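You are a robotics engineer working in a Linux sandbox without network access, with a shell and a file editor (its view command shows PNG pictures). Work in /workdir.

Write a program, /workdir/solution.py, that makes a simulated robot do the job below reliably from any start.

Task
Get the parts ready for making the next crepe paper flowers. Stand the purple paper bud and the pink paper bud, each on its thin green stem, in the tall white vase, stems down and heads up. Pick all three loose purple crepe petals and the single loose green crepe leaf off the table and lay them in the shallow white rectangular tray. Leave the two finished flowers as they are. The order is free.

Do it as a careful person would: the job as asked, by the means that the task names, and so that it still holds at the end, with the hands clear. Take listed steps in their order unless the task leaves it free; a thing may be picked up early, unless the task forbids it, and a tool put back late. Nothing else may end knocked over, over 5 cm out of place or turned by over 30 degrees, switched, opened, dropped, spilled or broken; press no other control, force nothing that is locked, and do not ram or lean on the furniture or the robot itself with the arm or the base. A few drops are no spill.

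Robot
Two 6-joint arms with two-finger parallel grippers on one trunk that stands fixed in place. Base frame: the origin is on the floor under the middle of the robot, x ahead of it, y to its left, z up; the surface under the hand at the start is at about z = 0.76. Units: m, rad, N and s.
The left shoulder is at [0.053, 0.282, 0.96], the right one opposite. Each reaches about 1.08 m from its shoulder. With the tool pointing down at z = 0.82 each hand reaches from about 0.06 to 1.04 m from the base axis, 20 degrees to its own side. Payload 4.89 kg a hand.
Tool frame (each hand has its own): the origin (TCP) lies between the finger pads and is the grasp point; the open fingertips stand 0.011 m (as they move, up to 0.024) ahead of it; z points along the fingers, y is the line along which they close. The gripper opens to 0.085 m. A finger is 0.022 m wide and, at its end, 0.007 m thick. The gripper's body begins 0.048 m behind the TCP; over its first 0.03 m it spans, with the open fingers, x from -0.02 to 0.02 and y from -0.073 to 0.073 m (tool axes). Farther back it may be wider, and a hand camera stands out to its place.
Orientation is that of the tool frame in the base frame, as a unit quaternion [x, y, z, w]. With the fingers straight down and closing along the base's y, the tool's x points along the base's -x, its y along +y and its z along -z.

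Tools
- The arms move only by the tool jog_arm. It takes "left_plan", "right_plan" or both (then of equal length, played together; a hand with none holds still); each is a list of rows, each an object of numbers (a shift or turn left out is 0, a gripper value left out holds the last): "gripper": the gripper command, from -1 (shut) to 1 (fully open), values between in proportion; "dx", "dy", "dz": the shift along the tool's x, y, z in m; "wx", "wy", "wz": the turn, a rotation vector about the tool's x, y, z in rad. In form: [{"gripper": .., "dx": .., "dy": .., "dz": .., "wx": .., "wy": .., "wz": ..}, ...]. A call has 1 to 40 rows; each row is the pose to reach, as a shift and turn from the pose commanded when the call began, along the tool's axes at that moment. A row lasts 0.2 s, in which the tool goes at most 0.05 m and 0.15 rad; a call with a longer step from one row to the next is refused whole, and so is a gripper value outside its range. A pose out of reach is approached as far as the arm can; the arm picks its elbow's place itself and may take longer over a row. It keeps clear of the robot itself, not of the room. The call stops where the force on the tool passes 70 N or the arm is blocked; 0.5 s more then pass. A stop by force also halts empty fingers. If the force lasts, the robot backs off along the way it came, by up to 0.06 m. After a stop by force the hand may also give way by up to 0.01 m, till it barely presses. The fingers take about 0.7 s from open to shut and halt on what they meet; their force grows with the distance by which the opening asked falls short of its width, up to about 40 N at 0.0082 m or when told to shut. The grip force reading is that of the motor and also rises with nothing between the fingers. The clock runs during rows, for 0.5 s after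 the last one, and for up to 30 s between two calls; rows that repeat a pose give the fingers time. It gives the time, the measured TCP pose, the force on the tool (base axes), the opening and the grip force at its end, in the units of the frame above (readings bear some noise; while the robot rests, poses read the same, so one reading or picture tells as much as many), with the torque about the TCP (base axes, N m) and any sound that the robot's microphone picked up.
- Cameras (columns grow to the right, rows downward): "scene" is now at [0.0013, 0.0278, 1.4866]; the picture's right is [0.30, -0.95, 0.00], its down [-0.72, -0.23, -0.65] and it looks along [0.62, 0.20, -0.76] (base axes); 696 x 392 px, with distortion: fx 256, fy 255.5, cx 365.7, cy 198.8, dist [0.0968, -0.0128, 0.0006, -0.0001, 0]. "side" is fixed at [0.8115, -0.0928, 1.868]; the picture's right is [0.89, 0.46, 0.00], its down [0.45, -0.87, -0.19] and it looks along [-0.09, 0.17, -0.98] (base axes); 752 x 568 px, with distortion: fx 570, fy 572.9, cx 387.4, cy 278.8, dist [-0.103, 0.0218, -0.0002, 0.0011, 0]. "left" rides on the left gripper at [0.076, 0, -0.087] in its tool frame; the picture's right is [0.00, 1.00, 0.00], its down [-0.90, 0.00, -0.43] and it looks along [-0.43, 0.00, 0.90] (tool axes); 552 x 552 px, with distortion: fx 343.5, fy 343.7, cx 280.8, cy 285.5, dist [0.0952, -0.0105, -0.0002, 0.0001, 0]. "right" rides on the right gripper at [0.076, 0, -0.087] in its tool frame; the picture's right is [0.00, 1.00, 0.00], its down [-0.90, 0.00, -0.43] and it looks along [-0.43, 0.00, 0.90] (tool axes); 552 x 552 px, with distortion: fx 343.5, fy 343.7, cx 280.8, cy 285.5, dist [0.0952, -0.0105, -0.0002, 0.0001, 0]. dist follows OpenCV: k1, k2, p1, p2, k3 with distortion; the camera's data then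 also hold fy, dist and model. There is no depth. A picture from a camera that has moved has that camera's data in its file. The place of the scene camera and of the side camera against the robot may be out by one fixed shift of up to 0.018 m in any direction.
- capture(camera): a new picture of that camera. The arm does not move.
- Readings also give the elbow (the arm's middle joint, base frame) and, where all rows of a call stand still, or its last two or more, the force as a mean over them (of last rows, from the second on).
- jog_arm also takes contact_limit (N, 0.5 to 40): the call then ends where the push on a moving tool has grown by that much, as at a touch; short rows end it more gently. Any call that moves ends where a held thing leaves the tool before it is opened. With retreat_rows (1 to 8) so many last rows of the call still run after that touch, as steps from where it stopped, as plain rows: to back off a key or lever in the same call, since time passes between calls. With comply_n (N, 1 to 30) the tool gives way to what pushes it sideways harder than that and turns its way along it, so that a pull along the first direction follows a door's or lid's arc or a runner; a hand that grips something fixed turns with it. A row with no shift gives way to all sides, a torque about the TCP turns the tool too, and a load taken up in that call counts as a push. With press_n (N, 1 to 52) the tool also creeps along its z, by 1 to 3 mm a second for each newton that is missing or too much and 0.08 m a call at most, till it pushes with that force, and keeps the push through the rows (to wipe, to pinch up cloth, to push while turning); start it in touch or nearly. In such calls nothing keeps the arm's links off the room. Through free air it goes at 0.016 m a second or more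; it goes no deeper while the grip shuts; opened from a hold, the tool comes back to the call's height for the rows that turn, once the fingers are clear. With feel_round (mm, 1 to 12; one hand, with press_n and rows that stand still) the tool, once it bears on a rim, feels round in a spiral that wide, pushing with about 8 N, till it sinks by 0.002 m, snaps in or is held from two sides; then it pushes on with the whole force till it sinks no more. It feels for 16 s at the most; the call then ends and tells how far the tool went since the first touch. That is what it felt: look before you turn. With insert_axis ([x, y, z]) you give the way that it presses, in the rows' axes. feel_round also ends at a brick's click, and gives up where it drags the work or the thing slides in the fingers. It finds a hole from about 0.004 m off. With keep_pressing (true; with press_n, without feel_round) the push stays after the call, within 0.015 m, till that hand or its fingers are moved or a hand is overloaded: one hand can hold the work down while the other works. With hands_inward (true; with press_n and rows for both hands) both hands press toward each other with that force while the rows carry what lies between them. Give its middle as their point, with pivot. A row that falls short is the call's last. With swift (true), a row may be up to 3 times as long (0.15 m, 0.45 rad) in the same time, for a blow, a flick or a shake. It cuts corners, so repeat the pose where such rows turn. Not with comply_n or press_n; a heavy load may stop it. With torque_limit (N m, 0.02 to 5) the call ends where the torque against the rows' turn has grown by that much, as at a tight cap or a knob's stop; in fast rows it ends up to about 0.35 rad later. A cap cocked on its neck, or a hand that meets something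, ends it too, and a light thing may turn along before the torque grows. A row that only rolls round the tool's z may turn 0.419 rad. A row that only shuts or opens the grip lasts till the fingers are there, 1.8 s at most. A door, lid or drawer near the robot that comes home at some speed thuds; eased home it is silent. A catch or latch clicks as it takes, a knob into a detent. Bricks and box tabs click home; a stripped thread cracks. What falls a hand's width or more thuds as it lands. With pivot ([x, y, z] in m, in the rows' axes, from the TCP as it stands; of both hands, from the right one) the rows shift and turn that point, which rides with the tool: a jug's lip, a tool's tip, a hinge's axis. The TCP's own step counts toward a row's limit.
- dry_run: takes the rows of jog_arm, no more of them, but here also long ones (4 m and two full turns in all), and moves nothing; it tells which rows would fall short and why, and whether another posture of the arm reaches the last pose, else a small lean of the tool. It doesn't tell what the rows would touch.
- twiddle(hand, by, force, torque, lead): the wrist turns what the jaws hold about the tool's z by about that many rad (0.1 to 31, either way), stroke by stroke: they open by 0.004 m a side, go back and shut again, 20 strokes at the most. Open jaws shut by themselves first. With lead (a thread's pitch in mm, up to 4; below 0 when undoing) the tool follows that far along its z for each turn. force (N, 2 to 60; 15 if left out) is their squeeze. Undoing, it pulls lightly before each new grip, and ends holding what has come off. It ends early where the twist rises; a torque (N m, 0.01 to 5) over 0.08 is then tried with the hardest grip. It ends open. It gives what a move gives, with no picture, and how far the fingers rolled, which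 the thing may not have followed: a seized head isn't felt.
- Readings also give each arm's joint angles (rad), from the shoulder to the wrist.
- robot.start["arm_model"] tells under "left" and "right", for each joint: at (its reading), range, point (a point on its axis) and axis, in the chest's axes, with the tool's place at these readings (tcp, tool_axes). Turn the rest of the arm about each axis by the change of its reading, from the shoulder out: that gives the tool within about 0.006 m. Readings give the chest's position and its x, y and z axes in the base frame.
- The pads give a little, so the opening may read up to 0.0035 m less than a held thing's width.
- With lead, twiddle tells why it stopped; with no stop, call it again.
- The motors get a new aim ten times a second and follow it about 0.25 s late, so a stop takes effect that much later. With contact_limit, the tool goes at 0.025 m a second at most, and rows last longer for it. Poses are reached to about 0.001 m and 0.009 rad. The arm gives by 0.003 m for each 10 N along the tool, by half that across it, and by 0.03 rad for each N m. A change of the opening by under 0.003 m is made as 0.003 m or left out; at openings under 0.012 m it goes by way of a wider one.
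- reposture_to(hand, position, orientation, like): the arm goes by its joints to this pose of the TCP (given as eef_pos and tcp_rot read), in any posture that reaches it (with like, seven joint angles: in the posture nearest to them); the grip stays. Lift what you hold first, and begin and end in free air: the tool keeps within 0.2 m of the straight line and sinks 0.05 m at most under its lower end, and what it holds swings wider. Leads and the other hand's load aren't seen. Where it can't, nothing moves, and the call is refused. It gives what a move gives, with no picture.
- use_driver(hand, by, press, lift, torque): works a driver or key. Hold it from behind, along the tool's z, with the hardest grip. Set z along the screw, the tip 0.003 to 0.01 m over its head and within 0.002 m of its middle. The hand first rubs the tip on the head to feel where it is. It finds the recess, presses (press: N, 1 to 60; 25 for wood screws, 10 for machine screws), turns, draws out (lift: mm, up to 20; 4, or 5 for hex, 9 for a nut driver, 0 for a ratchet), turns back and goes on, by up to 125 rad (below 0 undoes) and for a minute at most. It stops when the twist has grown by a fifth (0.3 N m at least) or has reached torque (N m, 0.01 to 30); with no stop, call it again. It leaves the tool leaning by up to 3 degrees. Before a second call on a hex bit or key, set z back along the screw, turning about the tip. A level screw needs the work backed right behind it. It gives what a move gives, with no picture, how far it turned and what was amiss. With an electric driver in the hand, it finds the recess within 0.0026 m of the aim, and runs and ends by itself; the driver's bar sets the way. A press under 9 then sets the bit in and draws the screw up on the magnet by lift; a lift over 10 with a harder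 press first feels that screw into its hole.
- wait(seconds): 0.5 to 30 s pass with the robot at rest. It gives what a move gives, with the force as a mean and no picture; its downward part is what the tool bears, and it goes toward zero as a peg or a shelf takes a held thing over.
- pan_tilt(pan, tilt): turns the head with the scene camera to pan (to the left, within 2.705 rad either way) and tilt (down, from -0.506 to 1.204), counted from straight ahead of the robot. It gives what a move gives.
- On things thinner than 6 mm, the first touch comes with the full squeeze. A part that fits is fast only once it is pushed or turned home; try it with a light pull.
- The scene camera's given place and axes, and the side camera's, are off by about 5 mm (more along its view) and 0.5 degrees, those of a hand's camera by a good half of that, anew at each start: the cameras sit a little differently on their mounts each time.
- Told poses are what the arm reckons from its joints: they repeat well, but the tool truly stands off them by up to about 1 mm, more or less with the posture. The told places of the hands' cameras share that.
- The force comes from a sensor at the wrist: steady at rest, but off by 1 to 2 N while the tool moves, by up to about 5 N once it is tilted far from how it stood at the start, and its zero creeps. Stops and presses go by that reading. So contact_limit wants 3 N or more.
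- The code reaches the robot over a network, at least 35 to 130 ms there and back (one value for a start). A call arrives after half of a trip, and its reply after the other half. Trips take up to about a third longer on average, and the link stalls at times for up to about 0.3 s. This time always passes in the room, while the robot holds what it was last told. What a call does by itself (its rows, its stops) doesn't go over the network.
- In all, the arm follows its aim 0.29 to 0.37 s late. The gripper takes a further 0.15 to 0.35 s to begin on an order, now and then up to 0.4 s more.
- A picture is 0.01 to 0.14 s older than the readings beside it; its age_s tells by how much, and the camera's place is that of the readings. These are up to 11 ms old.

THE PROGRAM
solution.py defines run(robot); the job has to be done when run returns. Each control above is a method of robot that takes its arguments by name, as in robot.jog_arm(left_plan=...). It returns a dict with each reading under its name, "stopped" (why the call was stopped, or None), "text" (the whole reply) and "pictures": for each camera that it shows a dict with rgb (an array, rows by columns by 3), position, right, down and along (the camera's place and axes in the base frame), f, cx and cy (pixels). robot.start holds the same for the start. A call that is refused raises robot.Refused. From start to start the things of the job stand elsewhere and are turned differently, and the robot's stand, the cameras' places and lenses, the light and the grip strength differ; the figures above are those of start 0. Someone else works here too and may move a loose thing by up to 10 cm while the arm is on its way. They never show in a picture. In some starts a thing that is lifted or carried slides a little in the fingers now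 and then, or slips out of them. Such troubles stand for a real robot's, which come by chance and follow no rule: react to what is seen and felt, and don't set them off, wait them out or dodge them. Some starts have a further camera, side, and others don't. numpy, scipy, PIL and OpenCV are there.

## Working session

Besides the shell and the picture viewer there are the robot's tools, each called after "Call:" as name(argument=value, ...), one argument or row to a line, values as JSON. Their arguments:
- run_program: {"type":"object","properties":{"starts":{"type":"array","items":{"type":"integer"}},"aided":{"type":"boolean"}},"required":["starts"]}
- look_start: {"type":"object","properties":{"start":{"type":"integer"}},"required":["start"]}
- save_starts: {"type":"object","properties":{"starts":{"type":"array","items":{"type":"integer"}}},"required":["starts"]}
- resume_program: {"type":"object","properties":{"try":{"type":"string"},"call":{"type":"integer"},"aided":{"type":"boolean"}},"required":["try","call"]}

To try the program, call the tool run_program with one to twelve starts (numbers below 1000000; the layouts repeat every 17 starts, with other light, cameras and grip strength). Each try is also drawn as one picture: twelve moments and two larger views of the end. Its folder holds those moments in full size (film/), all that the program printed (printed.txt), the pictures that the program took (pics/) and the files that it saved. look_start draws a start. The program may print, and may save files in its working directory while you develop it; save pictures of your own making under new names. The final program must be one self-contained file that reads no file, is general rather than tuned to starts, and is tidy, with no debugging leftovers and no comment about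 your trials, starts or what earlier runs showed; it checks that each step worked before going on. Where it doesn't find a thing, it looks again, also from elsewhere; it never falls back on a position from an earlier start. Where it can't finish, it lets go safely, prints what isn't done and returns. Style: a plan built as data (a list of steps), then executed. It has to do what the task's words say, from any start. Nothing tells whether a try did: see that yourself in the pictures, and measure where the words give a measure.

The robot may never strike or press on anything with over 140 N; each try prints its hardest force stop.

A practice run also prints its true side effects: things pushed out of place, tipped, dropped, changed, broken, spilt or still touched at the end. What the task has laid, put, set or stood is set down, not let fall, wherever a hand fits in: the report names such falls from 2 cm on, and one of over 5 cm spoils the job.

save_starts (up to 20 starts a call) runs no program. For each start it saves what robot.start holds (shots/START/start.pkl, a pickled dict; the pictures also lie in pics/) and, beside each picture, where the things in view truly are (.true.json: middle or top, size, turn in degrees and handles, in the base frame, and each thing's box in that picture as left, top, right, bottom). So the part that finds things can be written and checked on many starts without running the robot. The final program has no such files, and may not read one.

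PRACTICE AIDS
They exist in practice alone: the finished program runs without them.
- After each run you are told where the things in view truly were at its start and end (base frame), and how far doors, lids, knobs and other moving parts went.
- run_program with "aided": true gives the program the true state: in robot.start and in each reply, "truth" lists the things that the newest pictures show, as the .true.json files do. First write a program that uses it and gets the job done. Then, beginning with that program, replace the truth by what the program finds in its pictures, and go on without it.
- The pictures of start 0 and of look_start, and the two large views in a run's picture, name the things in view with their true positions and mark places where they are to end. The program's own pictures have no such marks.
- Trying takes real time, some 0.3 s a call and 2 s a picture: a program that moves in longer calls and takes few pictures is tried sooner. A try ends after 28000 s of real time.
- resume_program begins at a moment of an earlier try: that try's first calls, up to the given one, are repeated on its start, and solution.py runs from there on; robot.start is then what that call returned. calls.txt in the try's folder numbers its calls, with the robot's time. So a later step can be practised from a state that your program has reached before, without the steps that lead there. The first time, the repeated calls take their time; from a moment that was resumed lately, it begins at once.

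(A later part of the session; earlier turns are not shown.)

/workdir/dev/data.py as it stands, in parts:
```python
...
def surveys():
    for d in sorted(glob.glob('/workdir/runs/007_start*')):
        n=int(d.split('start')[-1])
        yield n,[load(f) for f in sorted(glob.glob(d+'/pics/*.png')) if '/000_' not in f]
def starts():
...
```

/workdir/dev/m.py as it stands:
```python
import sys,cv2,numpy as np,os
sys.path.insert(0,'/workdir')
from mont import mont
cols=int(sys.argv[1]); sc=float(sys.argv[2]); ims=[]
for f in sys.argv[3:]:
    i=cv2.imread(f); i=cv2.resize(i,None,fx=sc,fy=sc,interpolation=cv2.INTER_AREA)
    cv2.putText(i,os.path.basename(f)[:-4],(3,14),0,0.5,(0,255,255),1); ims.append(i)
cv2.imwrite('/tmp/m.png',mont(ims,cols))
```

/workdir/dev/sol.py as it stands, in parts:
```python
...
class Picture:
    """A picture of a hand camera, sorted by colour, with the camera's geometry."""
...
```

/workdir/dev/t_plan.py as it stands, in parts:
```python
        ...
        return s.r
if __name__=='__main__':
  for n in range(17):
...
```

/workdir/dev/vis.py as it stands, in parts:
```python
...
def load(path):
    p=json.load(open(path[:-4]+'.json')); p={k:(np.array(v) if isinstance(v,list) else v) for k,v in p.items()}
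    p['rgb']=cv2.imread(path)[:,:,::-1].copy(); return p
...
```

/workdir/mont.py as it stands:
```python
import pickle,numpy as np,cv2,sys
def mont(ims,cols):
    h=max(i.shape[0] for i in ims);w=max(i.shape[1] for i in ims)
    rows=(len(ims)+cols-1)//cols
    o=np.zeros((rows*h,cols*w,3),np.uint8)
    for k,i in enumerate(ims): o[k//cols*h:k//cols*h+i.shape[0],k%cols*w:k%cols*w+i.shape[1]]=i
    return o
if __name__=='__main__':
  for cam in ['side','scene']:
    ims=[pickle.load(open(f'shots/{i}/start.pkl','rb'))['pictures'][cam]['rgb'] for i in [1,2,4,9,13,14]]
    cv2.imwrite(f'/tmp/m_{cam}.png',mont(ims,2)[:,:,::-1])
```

```bash
cd /workdir && grep -v "truth" runs/009_start0/log.txt | cut -c1-210 | head -130
```

```text
>> attempt [., [lay_in_tray, leaf]]
>> lay_in_tray [., leaf]
>> next_loose [., leaf]
>> survey [., leaf]
   #1 left 4 rows  t 1.8 [0.5536, 0.1728, 1.2113] gap 0.0853 F [0.5, 0.1, 0.2] 
   #2 capture left
   #3 right 5 rows  t 3.8 [0.5575, -0.2842, 1.2121] gap 0.0853 F [-0.1, 1.2, 1.3] 
   #4 capture right
   #5 left 5 rows  t 6.0 [0.7463, 0.1344, 1.2034] gap 0.0853 F [0.4, 0.0, -0.2] 
   #6 capture left
   #7 right 6 rows  t 8.3 [0.8004, -0.2921, 1.213] gap 0.0853 F [-0.7, 0.8, 0.2] 
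   #8 right 1 rows  t 9.2 [0.801, -0.2923, 1.2122] gap 0.0853 F [0.4, 0.9, 1.0] 
   #9 capture right
  = find_vase [ 0.986 -0.086  0.76 ] (0.7s)
  = find_tray Tray(middle=array([0.477, 0.066, 0.76 ]), yaw=np.float64(0.5783185307179586)) (0.8s)
  = next_loose Piece([ 0.6475 -0.256 ],2deg,159x40) (2.7s)
   #10 left 11 rows  t 14.7 [0.4194, 0.4995, 1.219] gap 0.0853 F [0.0, 0.2, -0.1] 
   #11 left 1 rows  t 15.6 [0.4204, 0.5004, 1.2202] gap 0.0853 F [-0.2, -0.1, -0.2] 
>> take_piece [., right, leaf, Piece([ 0.6475 -0.256 ],2deg,159x40)]
>> look_closer [., right, leaf, Piece([ 0.6475 -0.256 ],2deg,159x40)]
   #12 right 4 rows  t 17.3 [0.7053, -0.2411, 1.08] gap 0.0853 F [0.6, 0.1, 1.0] 
   #13 right 1 rows  t 18.3 [0.7053, -0.2396, 1.0443] gap 0.0853 F [0.4, -0.2, 2.6] 
   #14 capture right
  = find_vase [ 0.985 -0.084  0.76 ] (0.1s)
>> find_again [., ., leaf, Piece([ 0.6475 -0.256 ],2deg,159x40), 0.12]
  = find_again Piece([ 0.6506 -0.2548],2deg,158x37) (0.0s)
  = look_closer [Piece([ 0.6506 -0.2548],2deg,158x37), .] (0.2s)
   #15 right 4 rows  t 20.2 [0.6503, -0.2543, 0.8858] gap 0.0512 F [-0.1, 0.4, 0.7] 
   #16 right 1 rows  t 21.2 [0.6507, -0.2555, 0.886] gap 0.0512 F [0.3, 1.1, 0.5] 
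   #17 capture right
>> find_again [., ., leaf, Piece([ 0.6506 -0.2548],2deg,158x37), 0.012]
  = find_again Piece([ 0.6478 -0.2543],2deg,154x36) (0.0s)
>> squeeze [., right, leaf, Pose([ 0.6478 -0.2543  0.7811],x[-1.   -0.04  0.  ],z[-0. -0. -1.])]
>> land [., right, Pose([ 0.6478 -0.2543  0.7811],x[-1.   -0.04  0.  ],z[-0. -0. -1.])]
   #18 right 4 rows  t 23.0 [0.6482, -0.2543, 0.7967] gap 0.0512 F [0.4, 0.9, 1.1] 
   #19 right 6 rows {'contact_limit': 3} t 24.9 [0.6483, -0.2546, 0.7811] gap 0.0512 F [0.6, 0.2, 2.0] stopped in row 6 (right hand): the force on the tool changed by as much as was asked; the commanded pose no
   #20 right 5 rows {'press_n': 3} t 32.5 [0.6481, -0.2541, 0.7841] gap 0.0211 F [-0.1, 0.8, 3.5] 
>> lift [., right]
   #21 right 6 rows  t 34.5 [0.6475, -0.2541, 0.8889] gap 0.0211 F [-0.3, 0.6, 0.2] 
   #22 capture right
>> check_piece [., right, .]
  = find_held_piece 0.0029999999999999957 (0.0s)
>> lay_piece [., right, leaf]
  = plan_laying Pose([0.4783 0.0687 0.7918],x[-0.42 -0.91  0.  ],z[ 0.  0. -1.]) (0.0s)
   #23 right 11 rows  t 37.7 [0.4778, 0.0689, 0.896] gap 0.0211 F [-0.2, 0.4, 0.6] 
   #24 right 1 rows  t 38.7 [0.479, 0.0687, 0.897] gap 0.0211 F [0.3, 0.6, 1.0] 
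   #25 capture right
>> check_piece [., right, .]
  = find_held_piece 0.003999999999999997 (0.0s)
  = find_tray Tray(middle=array([0.488, 0.068, 0.76 ]), yaw=np.float64(0.5883185307179586)) (0.1s)
  = plan_laying Pose([0.4896 0.0716 0.7918],x[-0.41 -0.91  0.  ],z[ 0.  0. -1.]) (0.0s)
>> set_down [., right, Pose([0.4896 0.0716 0.7918],x[-0.41 -0.91  0.  ],z[ 0.  0. -1.]), 0.044]
   #26 right 4 rows  t 40.5 [0.4895, 0.0721, 0.8117] gap 0.0211 F [-0.6, 0.5, 0.5] 
   #27 right 5 rows {'contact_limit': 3} t 42.3 [0.4893, 0.0717, 0.7922] gap 0.0211 F [-0.2, 0.5, 1.1] 
   #28 right 2 rows  t 44.1 [0.4892, 0.0717, 0.7922] gap 0.044 F [-0.4, 0.5, 0.8] 
>> lift [., right]
   #29 right 6 rows  t 46.2 [0.4894, 0.0708, 0.897] gap 0.044 F [0.0, 0.4, 0.4] 
>> look_at_tray [., right]
   #30 right 5 rows  t 48.0 [0.5368, 0.1002, 1.1035] gap 0.0853 F [0.2, -0.4, 1.3] 
   #31 right 1 rows  t 49.0 [0.5369, 0.1008, 1.1034] gap 0.0853 F [0.0, -0.1, 1.1] 
   #32 capture right
  = find_tray Tray(middle=array([0.487, 0.066, 0.76 ]), yaw=np.float64(0.5783185307179586)) (0.1s)
  = find_vase None (0.0s)
  = look_at_tray . (0.2s)
  = attempt True (3.7s)
>> attempt [., [lay_in_tray, petal]]
>> lay_in_tray [., petal]
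>> next_loose [., petal]
  = next_loose Piece([ 0.8813 -0.2182],85deg,88x47) (0.0s)
   #33 left 1 rows  t 50.4 [0.4203, 0.5004, 1.2203] gap 0.0853 F [0.6, -0.4, 0.2] 
   #34 left 1 rows  t 51.4 [0.4195, 0.5002, 1.2201] gap 0.0853 F [0.0, -0.4, 0.3] 
>> take_piece [., right, petal, Piece([ 0.8813 -0.2182],85deg,88x47)]
>> look_closer [., right, petal, Piece([ 0.8813 -0.2182],85deg,88x47)]
   #35 right 10 rows  t 54.2 [0.8382, -0.2052, 1.0469] gap 0.0853 F [-0.5, 1.2, 0.1] 
   #36 capture right
  = find_vase [ 0.99  -0.085  0.76 ] (0.1s)
>> find_again [., ., petal, Piece([ 0.8813 -0.2182],85deg,88x47), 0.12]
  = find_again Piece([ 0.8878 -0.219 ],84deg,87x45) (0.0s)
  = look_closer [Piece([ 0.8878 -0.219 ],84deg,87x45), .] (0.2s)
  = plan_slide [Pose([ 0.8669 -0.2169  0.7863],x[-0.92  0.09 -0.39],z[ 0.39 -0.04 -0.92]), [-0.0778  0.0778  0.    ]] (0.3s)
   #37 right 4 rows  t 56.4 [0.8258, -0.2129, 0.8835] gap 0.0584 F [-1.5, 0.5, -0.4] 
   #38 capture right
>> find_again [., ., petal, Piece([ 0.8878 -0.219 ],84deg,87x45), 0.012]
  = find_again Piece([ 0.8843 -0.2175],85deg,84x43) (0.0s)
>> slide [., right, Pose([ 0.8634 -0.2154  0.7863],x[-0.92  0.09 -0.39],z[ 0.39 -0.04 -0.92]), [-0.0778  0.0778  0.    ]]
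   #39 right 1 rows  t 58.4 [0.8257, -0.2132, 0.883] gap 0.014 F [-1.6, 0.7, -0.6] 
>> land [., right, Pose([ 0.8634 -0.2154  0.7863],x[-0.92  0.09 -0.39],z[ 0.39 -0.04 -0.92])]
   #40 right 4 rows  t 59.9 [0.8575, -0.2146, 0.8009] gap 0.0136 F [-0.5, 1.4, -0.6] 
   #41 right 6 rows {'contact_limit': 3} t 61.9 [0.8642, -0.2162, 0.7869] gap 0.014 F [-0.4, 1.6, 0.6] stopped in row 6 (right hand): the force on the tool changed by as much as was asked; the commanded pose no
   #42 right 12 rows {'press_n': 3} t 65.0 [0.786, -0.1383, 0.7867] gap 0.0136 F [1.2, -0.5, 2.9] 
>> lift [., right]
   #43 right 6 rows  t 67.0 [0.7452, -0.1339, 0.8826] gap 0.014 F [-0.4, 0.8, -1.1] 
>> look_closer [., right, petal, Piece([ 0.81   -0.1412],84deg,87x45)]
   #44 right 4 rows  t 69.3 [0.7995, -0.1247, 1.0487] gap 0.0853 F [-0.4, 0.2, 0.8] 
   #45 right 1 rows  t 70.3 [0.8005, -0.1243, 1.0499] gap 0.0853 F [-0.2, 0.2, 0.4] 
   #46 capture right
  = find_vase [ 0.985 -0.084  0.76 ] (0.1s)
>> find_again [., ., petal, Piece([ 0.81   -0.1412],84deg,87x45), 0.12]
  = find_again Piece([ 0.8886 -0.217 ],83deg,87x45) (0.0s)
  = look_closer [Piece([ 0.8886 -0.217 ],83deg,87x45), .] (0.2s)
>> get_clear [.]
>> draw_back [., left]
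>> draw_back [., right]
>> put_back [., left]
>> put_back [., right]
   #47 right 13 rows  t 74.5 [0.4199, -0.5, 1.2185] gap 0.0853 F [-0.1, 0.7, 0.1] 
   #48 right 1 rows  t 75.5 [0.4204, -0.5002, 1.2207] gap 0.0853 F [0.1, 0.8, -0.2] 
>> lay_in_tray [., petal]
>> next_loose [., petal]
>> survey [., petal]
   #49 left 8 rows  t 78.0 [0.5539, 0.1728, 1.2116] gap 0.0853 F [-0.1, 0.2, 0.8] 
   #50 capture left
   #51 right 6 rows  t 80.2 [0.5579, -0.2841, 1.2103] gap 0.0853 F [-0.1, 0.4, 2.0] 
   #52 right 1 rows  t 81.2 [0.559, -0.2842, 1.2112] gap 0.0853 F [0.0, -0.1, 1.4] 
   #53 capture right
   #54 left 5 rows  t 83.3 [0.7455, 0.1344, 1.2026] gap 0.0853 F [0.0, 0.4, 0.4] 
   #55 left 1 rows  t 84.3 [0.7464, 0.1351, 1.2031] gap 0.0853 F [-0.3, -0.2, 0.4] 
   #56 capture left
   #57 right 6 rows  t 86.6 [0.8004, -0.2936, 1.2142] gap 0.0853 F [0.1, 0.9, 0.4] 
   #58 capture right
  = find_vase [ 0.986 -0.086  0.76 ] (0.5s)
  = find_tray Tray(middle=array([0.478, 0.067, 0.76 ]), yaw=np.float64(0.5683185307179586)) (0.7s)
  = next_loose Piece([ 0.8833 -0.2185],83deg,88x46) (2.2s)
   #59 left 11 rows  t 91.5 [0.4184, 0.4986, 1.2203] gap 0.0853 F [-0.2, 0.1, 1.0] 
>> take_piece [., right, petal, Piece([ 0.8833 -0.2185],83deg,88x46)]
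>> look_closer [., right, petal, Piece([ 0.8833 -0.2185],83deg,88x46)]
   #60 right 4 rows  t 93.3 [0.8398, -0.2066, 1.0804] gap 0.0853 F [-1.0, 1.0, -0.1] 
   #61 right 1 rows  t 94.2 [0.8399, -0.2065, 1.0467] gap 0.0853 F [-0.2, 1.1, 0.3] 
   #62 capture right
  = find_vase [ 0.989 -0.085  0.76 ] (0.1s)
```

```bash
cd /workdir && grep -v "truth" runs/009_start0/log.txt | cut -c1-190 > /tmp/l.txt; n=$(grep -n "attempt \[., \[stand_in_vase, purple" /tmp/l.txt | head -1 | cut -d: -f1); tail -n +$n /tmp/l.txt | grep -v " 1 rows  t" | head -150 | cut -c1-170
```

```text
>> attempt [., [stand_in_vase, purple bud]]
>> stand_in_vase [., purple bud]
>> next_loose [., purple bud]
>> survey [., purple bud]
   #298 left 8 rows  t 440.2 [0.5551, 0.1737, 1.2127] gap 0.0853 F [-0.3, 0.0, 0.8] 
   #299 capture left
   #300 right 6 rows  t 443.3 [0.5588, -0.2853, 1.2122] gap 0.0853 F [0.1, 1.0, 1.6] 
   #302 capture right
   #303 left 5 rows  t 447.4 [0.746, 0.135, 1.2026] gap 0.0853 F [-0.3, 0.2, -0.1] 
   #305 capture left
   #306 right 6 rows  t 450.6 [0.8004, -0.2916, 1.2129] gap 0.0853 F [-0.4, 1.7, 0.4] 
   #307 capture right
  = find_vase [ 0.986 -0.085  0.76 ] (0.6s)
  = find_tray Tray(middle=array([0.477, 0.066, 0.76 ]), yaw=np.float64(0.5683185307179586)) (0.8s)
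  = next_loose Bud([0.9238 0.2429 0.7622],[ 0.0345 -0.9986  0.0409]) (2.4s)
>> take_bud [., left, purple bud, Bud([0.9238 0.2429 0.7622],[ 0.0345 -0.9986  0.0409])]
   #308 right 10 rows  t 455.7 [0.4203, -0.5, 1.2203] gap 0.0853 F [-0.2, 1.6, 1.3] 
>> look_closer [., left, purple bud, Bud([0.9238 0.2429 0.7622],[ 0.0345 -0.9986  0.0409])]
   #310 left 4 rows  t 458.5 [0.8451, 0.1052, 1.0799] gap 0.0853 F [-0.5, 0.1, 0.4] 
   #312 capture left
  = find_vase [ 0.985 -0.085  0.76 ] (0.1s)
>> find_again [., ., purple bud, Bud([0.9238 0.2429 0.7622],[ 0.0345 -0.9986  0.0409]), 0.12]
  = find_again Bud([0.9261 0.2444 0.7623],[ 0.0292 -0.9988  0.0405]) (0.1s)
  = look_closer [Bud([0.9261 0.2444 0.7623],[ 0.0292 -0.9988  0.0405]), .] (0.3s)
  = plan_stem_grasp Pose([0.9279 0.1265 0.7852],x[-0.03  1.    0.  ],z[ 0.09  0.   -1.  ]) (0.0s)
   #313 left 11 rows  t 462.9 [0.9185, 0.127, 0.8904] gap 0.0853 F [-0.6, -0.8, 0.7] 
   #315 capture left
>> find_again [., ., purple bud, Bud([0.9261 0.2444 0.7623],[ 0.0292 -0.9988  0.0405]), 0.012]
  = find_again Bud([0.9255 0.2456 0.7622],[ 0.0331 -0.9986  0.0409]) (0.1s)
>> land [., left, Pose([0.9278 0.1277 0.7852],x[-0.03  1.    0.  ],z[ 0.09  0.   -1.  ])]
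   #317 left 4 rows  t 467.5 [0.9259, 0.1272, 0.8011] gap 0.0181 F [-0.8, 0.4, 0.0] 
   #318 left 6 rows {'contact_limit': 3} t 469.4 [0.9278, 0.1281, 0.7851] gap 0.0181 F [-0.4, -0.2, 1.4] stopped in row 6 (left hand): the force on the tool changed by as
>> lift [., left]
   #320 left 6 rows  t 472.8 [0.9185, 0.1275, 0.8888] gap 0.0048 F [-0.2, 0.2, 0.1] 
  = take_bud left (0.6s)
>> pass_bud [., left]
  = plan_handover [Pose([0.6096 0.0149 1.1683],x[-0.02  0.03 -1.  ],z[ 0.57 -0.82 -0.04]), [0.5735 0.8192 0.    ]] (0.0s)
   #322 left 4 rows  t 475.5 [0.8588, 0.1289, 0.9998] gap 0.0048 F [-0.7, -0.3, 0.4] 
   #323 left 13 rows  t 479.1 [0.6092, 0.0155, 1.1684] gap 0.0048 F [1.6, -0.5, 0.5] 
   #326 right 10 rows  t 483.9 [0.5614, -0.0842, 1.3214] gap 0.0853 F [-3.4, 1.4, -4.5] 
   #328 capture right
>> measure_grip [., left, .]
  = measure_grip Bud([ 0.6228 -0.0024  1.0426],[ 0.     -0.0108  0.9999]) (0.2s)
   #329 right 3 rows  t 487.2 [0.584, -0.0604, 1.2798] gap 0.0351 F [-2.9, 0.8, -5.6] 
   #330 right 2 rows  t 488.4 [0.604, -0.0314, 1.2448] gap 0.0351 F [-3.2, 1.0, -6.2] 
   #331 right 7 rows {'contact_limit': 3} t 490.6 [0.6158, -0.0142, 1.2239] gap 0.0351 F [-3.4, 1.4, -5.6] 
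   #334 left 6 rows  t 495.9 [0.5361, 0.1211, 1.1741] gap 0.03 F [1.9, -0.1, 1.0] 
  = pass_bud right (0.5s)
>> insert_bud [., right]
   #335 left 14 rows  t 499.6 [0.4188, 0.4997, 1.2219] gap 0.03 F [-0.3, 0.0, 0.7] 
  = plan_insertion [[0.9404 0.3402 0.    ], 1] (0.1s)
   #336 right 8 rows  t 502.2 [0.8535, -0.1177, 1.1562] gap 0.0048 F [-2.5, 2.2, -3.9] 
   #337 capture right
>> vase_stays [., [.]]
  = find_vase [ 0.992 -0.084  0.76 ] (0.1s)
  = vase_stays True (0.1s)
   #338 right 6 rows  t 504.6 [0.9908, -0.0687, 1.1554] gap 0.0043 F [-1.7, 2.4, -3.8] 
   #339 left 12 rows  t 508.8 [0.7976, 0.164, 1.2769] gap 0.0853 F [0.4, 0.0, 0.5] 
   #340 capture left
>> measure_grip [., right, .]
  = measure_grip Bud([ 0.9963 -0.0792  0.9811],[-0.0051  0.0691  0.9976]) (0.0s)
>> vase_stays [., [.]]
  = find_vase [ 0.984 -0.083  0.76 ] (0.1s)
  = vase_stays True (0.1s)
>> vase_stays [., [., .]]
  = find_vase [ 0.986 -0.085  0.76 ] (0.1s)
  = vase_stays True (0.1s)
   #342 right 15 rows {'contact_limit': 3} t 514.0 [0.989, -0.074, 1.0745] gap 0.0043 F [-2.6, 2.1, -3.5] 
   #343 capture left
>> measure_grip [., right, .]
  = measure_grip Bud([ 0.9909 -0.0863  0.8999],[0.0171 0.0804 0.9966]) (0.1s)
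   #344 right 5 rows  t 516.0 [0.9887, -0.0806, 1.005] gap 0.0043 F [-2.4, 1.9, -3.6] 
   #345 right 13 rows {'contact_limit': 3} t 519.4 [0.988, -0.0836, 0.9482] gap 0.0043 F [-1.7, 2.2, -3.7] 
>> lift [., right]
   #347 right 6 rows  t 523.4 [0.9195, -0.103, 1.0257] gap 0.0127 F [-2.0, 2.3, -3.4] 
  = insert_bud True (0.9s)
>> check_vase [., purple bud]
   #349 capture left
   #350 capture right
  = find_head [0.0087 0.0314 0.2219] (0.0s)
  = attempt True (4.6s)
>> attempt [., [stand_in_vase, pink bud]]
>> stand_in_vase [., pink bud]
>> next_loose [., pink bud]
  = next_loose Bud([0.9724 0.2487 0.7622],[-0.025  -0.9989  0.0408]) (0.0s)
>> take_bud [., left, pink bud, Bud([0.9724 0.2487 0.7622],[-0.025  -0.9989  0.0408])]
   #351 right 3 rows  t 527.0 [0.7999, -0.1036, 1.0252] gap 0.0853 F [-2.8, 2.1, -3.3] 
   #352 right 13 rows  t 530.4 [0.4192, -0.4981, 1.2209] gap 0.0853 F [0.6, 1.9, 1.9] 
>> look_closer [., left, pink bud, Bud([0.9724 0.2487 0.7622],[-0.025  -0.9989  0.0408])]
   #354 left 7 rows  t 533.8 [0.8858, 0.1105, 1.0413] gap 0.0853 F [-0.5, 0.1, 0.8] 
   #356 capture left
  = find_vase [ 0.986 -0.083  0.76 ] (0.1s)
>> find_again [., ., pink bud, Bud([0.9724 0.2487 0.7622],[-0.025  -0.9989  0.0408]), 0.12]
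  = find_again Bud([0.9734 0.2504 0.7623],[-0.0172 -0.999   0.0404]) (0.1s)
  = look_closer [Bud([0.9734 0.2504 0.7623],[-0.0172 -0.999   0.0404]), .] (0.3s)
  = plan_stem_grasp Pose([0.9678 0.1326 0.7864],x[0.02 1.   0.  ],z[ 0.18 -0.   -0.98]) (0.0s)
   #357 left 11 rows  t 539.1 [0.9494, 0.1319, 0.8904] gap 0.0853 F [-0.1, 0.3, 0.4] 
   #359 capture left
>> find_again [., ., pink bud, Bud([0.9734 0.2504 0.7623],[-0.0172 -0.999   0.0404]), 0.012]
  = find_again Bud([0.9736 0.2556 0.7622],[-0.0215 -0.9989  0.0408]) (0.1s)
>> land [., left, Pose([0.9675 0.1378 0.7864],x[0.02 1.   0.  ],z[ 0.18 -0.   -0.98])]
   #361 left 4 rows  t 543.6 [0.9646, 0.1377, 0.8023] gap 0.0181 F [-0.4, 0.4, 0.7] 
   #362 left 6 rows {'contact_limit': 3} t 545.5 [0.9672, 0.1381, 0.7862] gap 0.0181 F [-0.2, -0.2, 1.4] stopped in row 6 (left hand): the force on the tool changed by as
>> lift [., left]
   #364 left 6 rows  t 549.1 [0.9482, 0.1388, 0.8895] gap 0.0043 F [-0.4, -0.1, 0.6] 
  = take_bud left (0.6s)
>> pass_bud [., left]
  = plan_handover [Pose([0.6088 0.016  1.1685],x[-0.02  0.03 -1.  ],z[ 0.57 -0.82 -0.04]), [0.5735 0.8192 0.    ]] (0.0s)
   #365 left 5 rows  t 551.1 [0.8628, 0.224, 0.9993] gap 0.0043 F [-0.3, -0.1, 0.5] 
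   #366 left 13 rows  t 554.6 [0.6077, 0.0158, 1.1676] gap 0.0043 F [1.5, -0.1, 0.5] 
   #369 right 10 rows  t 559.4 [0.5605, -0.0841, 1.3233] gap 0.0853 F [-3.3, 1.1, -5.1] 
   #370 capture right
>> measure_grip [., left, .]
  = measure_grip Bud([0.6152 0.0076 1.0471],[ 0.0429 -0.0616  0.9972]) (0.0s)
   #371 right 3 rows  t 561.7 [0.5866, -0.0627, 1.2822] gap 0.0356 F [-2.9, 1.2, -5.3] 
   #372 right 2 rows  t 562.9 [0.6049, -0.031, 1.249] gap 0.0356 F [-3.0, 0.7, -5.4] 
   #373 right 7 rows {'contact_limit': 3} t 565.1 [0.6167, -0.013, 1.2272] gap 0.0356 F [-3.0, 0.6, -5.7] 
   #376 left 6 rows  t 571.1 [0.5339, 0.1218, 1.1736] gap 0.03 F [1.7, -0.6, 1.1] 
  = pass_bud right (0.4s)
>> insert_bud [., right]
   #377 left 14 rows  t 575.6 [0.4215, 0.501, 1.2198] gap 0.03 F [-0.3, -0.3, 0.4] 
  = plan_insertion [[0.9953 0.0969 0.    ], -1] (0.1s)
   #379 right 7 rows  t 579.0 [0.8093, -0.0702, 1.1561] gap 0.0048 F [-2.4, 2.2, -3.1] 
   #380 right 2 rows  t 580.1 [0.8528, -0.113, 1.1564] gap 0.0048 F [-2.9, 2.3, -3.7] 
   #381 capture right
>> vase_stays [., [.]]
  = find_vase [ 0.991 -0.084  0.76 ] (0.1s)
  = vase_stays True (0.1s)
   #382 right 6 rows  t 582.4 [0.9959, -0.0985, 1.1561] gap 0.0048 F [-2.9, 1.8, -3.4] 
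   #383 left 11 rows  t 585.4 [0.7426, 0.1638, 1.225] gap 0.0853 F [0.7, -0.3, 0.7] 
   #385 capture left
>> measure_grip [., right, .]
>> get_clear [.]
>> draw_back [., left]
>> draw_back [., right]
>> put_back [., left]
>> put_back [., right]
   #386 right 6 rows  t 588.9 [0.8155, -0.0974, 1.1551] gap 0.0043 F [-2.1, 2.0, -3.1] 
   #387 right 17 rows  t 593.0 [0.4202, -0.499, 1.2198] gap 0.0043 F [-0.3, 1.6, 0.9] 
   #388 left 8 rows  t 595.5 [0.5923, -0.0304, 1.2601] gap 0.0853 F [-0.8, 0.2, 0.8] 
   #389 capture left
   #390 left 13 rows  t 599.1 [0.4191, 0.4992, 1.2181] gap 0.0853 F [-0.7, -0.1, 0.3] 
   #392 right 16 rows  t 604.5 [0.6185, -0.1331, 0.8785] gap 0.0043 F [-2.8, -0.3, -5.2] 
>> set_down [., right, Pose([ 0.62   -0.0578  0.7838],x[0.   0.71 0.71],z[ 0.    0.71 -0.71]), 0.03]
   #394 right 4 rows  t 607.0 [0.62, -0.072, 0.7976] gap 0.0043 F [-3.1, -0.1, -5.3] 
   #395 right 5 rows {'contact_limit': 3} t 608.8 [0.6204, -0.0627, 0.788] gap 0.0043 F [-2.3, -0.6, -4.6] stopped in row 5 (right hand): the force on the tool changed by
   #397 right 2 rows  t 611.5 [0.62, -0.0652, 0.7901] gap 0.03 F [-2.2, 0.4, -5.3] 
>> lift [., right]
   #398 right 6 rows  t 613.5 [0.6198, -0.1394, 0.8645] gap 0.03 F [-2.2, -0.2, -5.8] 
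   #401 right 14 rows  t 619.2 [0.4223, -0.5001, 1.2217] gap 0.03 F [0.3, 0.7, 0.4] 
```

```bash
cd /workdir && P=runs/009_start0/pics; python3 dev/m.py 3 0.85 $P/328_right.png $P/337_right.png $P/340_left.png $P/343_left.png $P/349_left.png $P/350_right.png $P/370_right.png $P/381_right.png $P/385_left.png; for c in 328 340 343 349 370 385; do grep -A12 "#$c capture" runs/009_start0/log.txt | grep "truth paper bud"; echo; done
```

```text
        truth paper bud [0.62, 0.0, 1.169] {'yaw': -90.0, 'tilt': 89, 'foot_top_z': [1.046, 1.293]}
        truth paper bud [0.975, 0.131, 0.767] {'yaw': -91.0, 'tilt': 2, 'foot_top_z': [0.752, 0.782]}

        truth paper bud [1.002, -0.069, 1.099] {'yaw': 94.0, 'tilt': 93, 'foot_top_z': [0.975, 1.223]}
        truth paper bud [0.975, 0.131, 0.767] {'yaw': -91.0, 'tilt': 2, 'foot_top_z': [0.752, 0.782]}

        truth paper bud [1.0, -0.074, 1.018] {'yaw': 80.0, 'tilt': 94, 'foot_top_z': [0.893, 1.142]}
        truth paper bud [0.975, 0.131, 0.767] {'yaw': -91.0, 'tilt': 2, 'foot_top_z': [0.752, 0.782]}

        truth paper bud [0.997, -0.069, 0.889] {'yaw': 93.0, 'tilt': 99, 'foot_top_z': [0.765, 1.013]}
        truth paper bud [0.975, 0.131, 0.767] {'yaw': -91.0, 'tilt': 2, 'foot_top_z': [0.752, 0.782]}

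        truth paper bud [0.997, -0.069, 0.889] {'yaw': 93.0, 'tilt': 99, 'foot_top_z': [0.765, 1.013]}
        truth paper bud [0.618, 0.003, 1.174] {'yaw': -54.0, 'tilt': 86, 'foot_top_z': [1.05, 1.298]}

        truth paper bud [0.997, -0.069, 0.889] {'yaw': 93.0, 'tilt': 99, 'foot_top_z': [0.765, 1.013]}
        truth paper bud [1.005, -0.093, 1.101] {'yaw': -54.0, 'tilt': 90, 'foot_top_z': [0.977, 1.225]}
[ WARN:0@0.010] global loadsave.cpp:275 findDecoder imread_('runs/009_start0/pics/328_right.png'): can't open/read file: check file path/integrity
Traceback (most recent call last):
  File "/workdir/dev/m.py", line 6, in <module>
    i=cv2.imread(f); i=cv2.resize(i,None,fx=sc,fy=sc,interpolation=cv2.INTER_AREA)
                       ~~~~~~~~~~^^^^^^^^^^^^^^^^^^^^^^^^^^^^^^^^^^^^^^^^^^^^^^^^^
cv2.error: OpenCV(4.12.0) /io/opencv/modules/imgproc/src/resize.cpp:4208: error: (-215:Assertion failed) !ssize.empty() in function 'resize'
```

View /tmp/m.png

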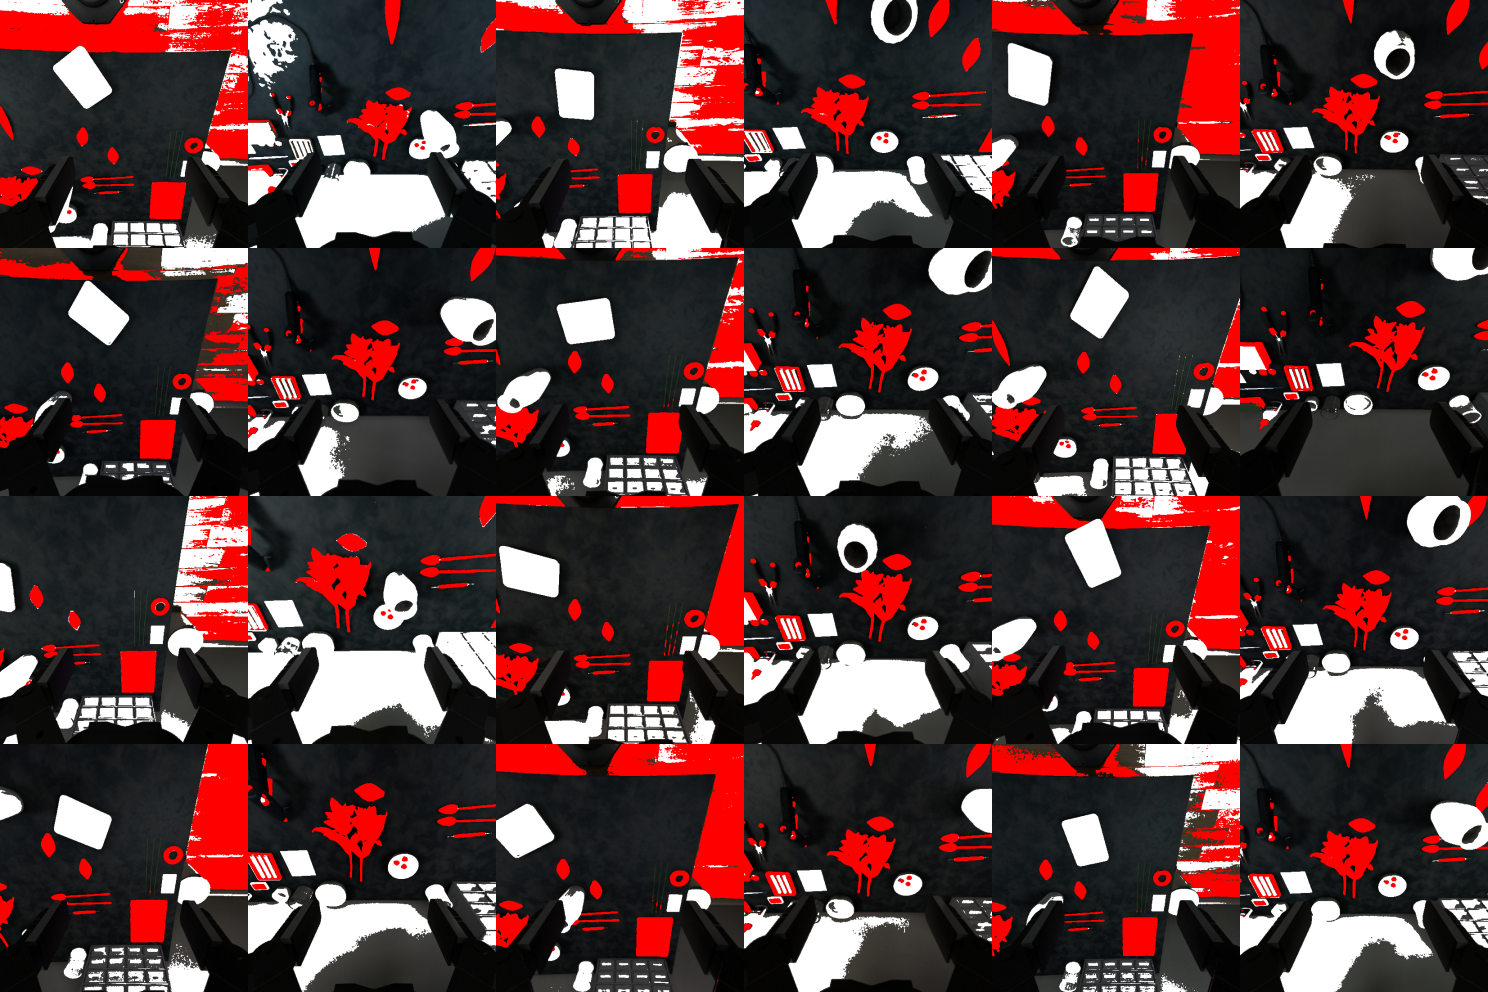

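```bash
cd /workdir && ls runs/009_start0/pics | grep png | tr '\n' ' '; ls runs/009_start0; head -5 runs/009_start0/calls.txt | cut -c1-200; du -sh runs; df -h /workdir | tail -1
```

```text
000_left.png 000_right.png 000_scene.png 000_side.png 002_left.png 004_right.png 007_left.png 010_right.png 016_right.png 020_right.png 026_right.png 030_right.png 038_right.png 044_right.png 046_right.png 057_right.png 062_left.png 066_right.png 069_left.png 072_right.png 077_right.png 080_right.png 090_right.png 096_left.png 1008_left.png 100_right.png 1011_right.png 1013_left.png 1016_right.png 1020_left.png 1022_left.png 102_left.png 1033_right.png 1043_right.png 1047_left.png 1052_left.png 1065_left.png 1068_right.png 106_right.png 1071_left.png 1074_right.png 1078_left.png 1080_left.png 1090_right.png 1100_right.png 1105_left.png 1110_left.png 1123_left.png 1125_right.png 1128_left.png 112_right.png 1131_right.png 1136_right.png 1143_left.png 1145_right.png 1147_left.png 1150_right.png 1155_right.png 115_right.png 1163_left.png 1165_right.png 1168_left.png 1171_right.png 1176_right.png 1184_left.png 1186_right.png 1188_left.png 1191_right.png 1196_right.png 1203_left.png 1206_right.png 1209_left.png 1212_right.png 1216_right.png 1223_left.png 1225_right.png 1227_left.png 1230_right.png 1234_right.png 1242_left.png 1244_right.png 1247_left.png 1249_right.png 124_right.png 1254_right.png 1262_left.png 1265_right.png 1268_left.png 1271_right.png 1276_right.png 1284_left.png 1286_right.png 1289_left.png 1293_right.png 1298_right.png 1305_left.png 1307_right.png 1309_left.png 1312_right.png 1317_right.png 1323_left.png 1326_right.png 1329_left.png 132_left.png 1332_right.png 1337_right.png 1345_left.png 1348_right.png 1350_left.png 1352_right.png 1356_right.png 135_right.png 1363_left.png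 1366_right.png 1368_left.png 1371_right.png 1375_left.png 1378_left.png 138_left.png 1390_right.png 1401_right.png 1405_left.png 1411_left.png 141_right.png 1423_left.png 1427_right.png 1430_left.png 1433_right.png 1438_left.png 1441_left.png 1453_right.png 1464_right.png 1467_left.png 146_right.png 1473_left.png 1487_left.png 1490_right.png 1492_left.png 1495_right.png 1500_left.png 1503_left.png 150_right.png 1514_right.png 1525_right.png 1529_left.png 1534_left.png 1549_left.png 1552_right.png 1555_left.png 1558_right.png 1563_left.png 1566_left.png 1578_right.png 1589_right.png 158_right.png 1593_left.png 1598_left.png 1610_left.png 1613_right.png 1615_left.png 1617_right.png 166_left.png 169_right.png 172_left.png 176_right.png 181_right.png 189_left.png 193_right.png 196_left.png 198_right.png 203_right.png 211_left.png 215_right.png 218_left.png 221_right.png 227_right.png 235_left.png 239_right.png 242_left.png 244_right.png 249_right.png 258_left.png 261_right.png 263_left.png 267_right.png 272_right.png 280_left.png 282_right.png 284_left.png 287_right.png 293_right.png 301_left.png 304_right.png 306_left.png 310_right.png 315_right.png 323_left.png 325_right.png 327_left.png 329_right.png 334_right.png 341_left.png 344_right.png 347_left.png 349_right.png 354_left.png 358_left.png 371_right.png 381_right.png 384_left.png 387_left.png 394_left.png 395_right.png 401_left.png 404_left.png 416_right.png 428_right.png 432_left.png 436_left.png 452_left.png 454_right.png 457_left.png 460_right.png 464_left.png 466_left.png 477_right.png 489_right.png 493_left.png 498_left.png 513_left.png 515_right.png 518_left.png 521_right.png 526_left.png 530_left.png 541_right.png 553_right.png 557_left.png 563_left.png 577_left.png 580_right.png 582_left.png 585_right.png 589_left.png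 592_left.png 604_right.png 616_right.png 620_left.png 625_left.png 639_left.png 642_right.png 645_left.png 648_right.png 653_right.png 660_left.png 662_right.png 664_left.png 668_right.png 673_right.png 681_left.png 684_right.png 686_left.png 689_right.png 694_right.png 700_left.png 703_right.png 706_left.png 708_right.png 713_right.png 720_left.png 722_right.png 724_left.png 726_right.png 731_right.png 740_left.png 743_right.png 745_left.png 747_right.png 752_right.png 759_left.png 762_right.png 765_left.png 767_right.png 772_right.png 780_left.png 782_right.png 785_left.png 788_right.png 793_right.png 800_left.png 803_right.png 806_left.png 809_right.png 814_right.png 822_left.png 825_right.png 829_left.png 831_right.png 836_right.png 844_left.png 847_right.png 849_left.png 852_right.png 857_right.png 865_left.png 868_right.png 870_left.png 873_right.png 879_right.png 885_left.png 888_right.png 891_left.png 894_right.png 899_left.png 901_left.png 912_right.png 923_right.png 927_left.png 933_left.png 946_left.png 949_right.png 952_left.png 955_right.png 959_left.png 961_left.png 975_right.png 986_right.png 990_left.png 995_left.png calls.txt
film
film.png
log.txt
pics
printed.txt
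solution.py
1 1.8 s jog_arm
2 1.9 s capture
3 3.8 s jog_arm
4 4.0 s capture
5 6.0 s jog_arm
291M	runs
/dev/vda        252G  1.9G   80G   3% /
```

```bash
cd /workdir && cat > dev/rp.py <<'E'
"""rp.py RUN cols scale calls... -> montage of the pictures of those logged calls"""
import sys,glob,re,os,cv2,numpy as np
sys.path[:0]=['/workdir','/workdir/dev']
from vis import load
def rundir(r):
    return r if os.path.isdir(r) else glob.glob('/workdir/runs/'+r+'*')[0]
def files(r):
    d=rundir(r)
    fs=sorted((f for f in glob.glob(d+'/pics/*.png') if '/000_' not in f),key=lambda f:int(os.path.basename(f).split('_')[0]))
    out={};gap={'left':.085,'right':.085};k=0
    for l in open(d+'/log.txt'):
        m=re.match(r'\s+#(\d+) (left|right) .* gap ([\d.]+)',l)
        if m: gap[m[2]]=float(m[3])
        m=re.match(r'\s+#(\d+) capture (\w+)',l)
        if m and k<len(fs): out[int(m[1])]=(fs[k],gap[m[2]]); k+=1
    return out
def picture(S,r,c):
    f,g=files(r)[c]; d=load(f); p=S.Picture(d,g,np.zeros((0,4))); p.rgb=d['rgb']; return p
if __name__=='__main__':
    from mont import mont
    F=files(sys.argv[1]); sc=float(sys.argv[3]); ims=[]
    for c in sys.argv[4:]:
        i=cv2.resize(cv2.imread(F[int(c)][0]),None,fx=sc,fy=sc,interpolation=cv2.INTER_AREA)
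        cv2.putText(i,c+' '+os.path.basename(F[int(c)][0])[:-4],(3,14),0,0.5,(0,255,255),1); ims.append(i)
    cv2.imwrite('/tmp/m.png',mont(ims,int(sys.argv[2])))
E
python3 dev/rp.py 009 3 0.85 328 337 340 343 349 350 370 381 385
```

```text
(no output)
```

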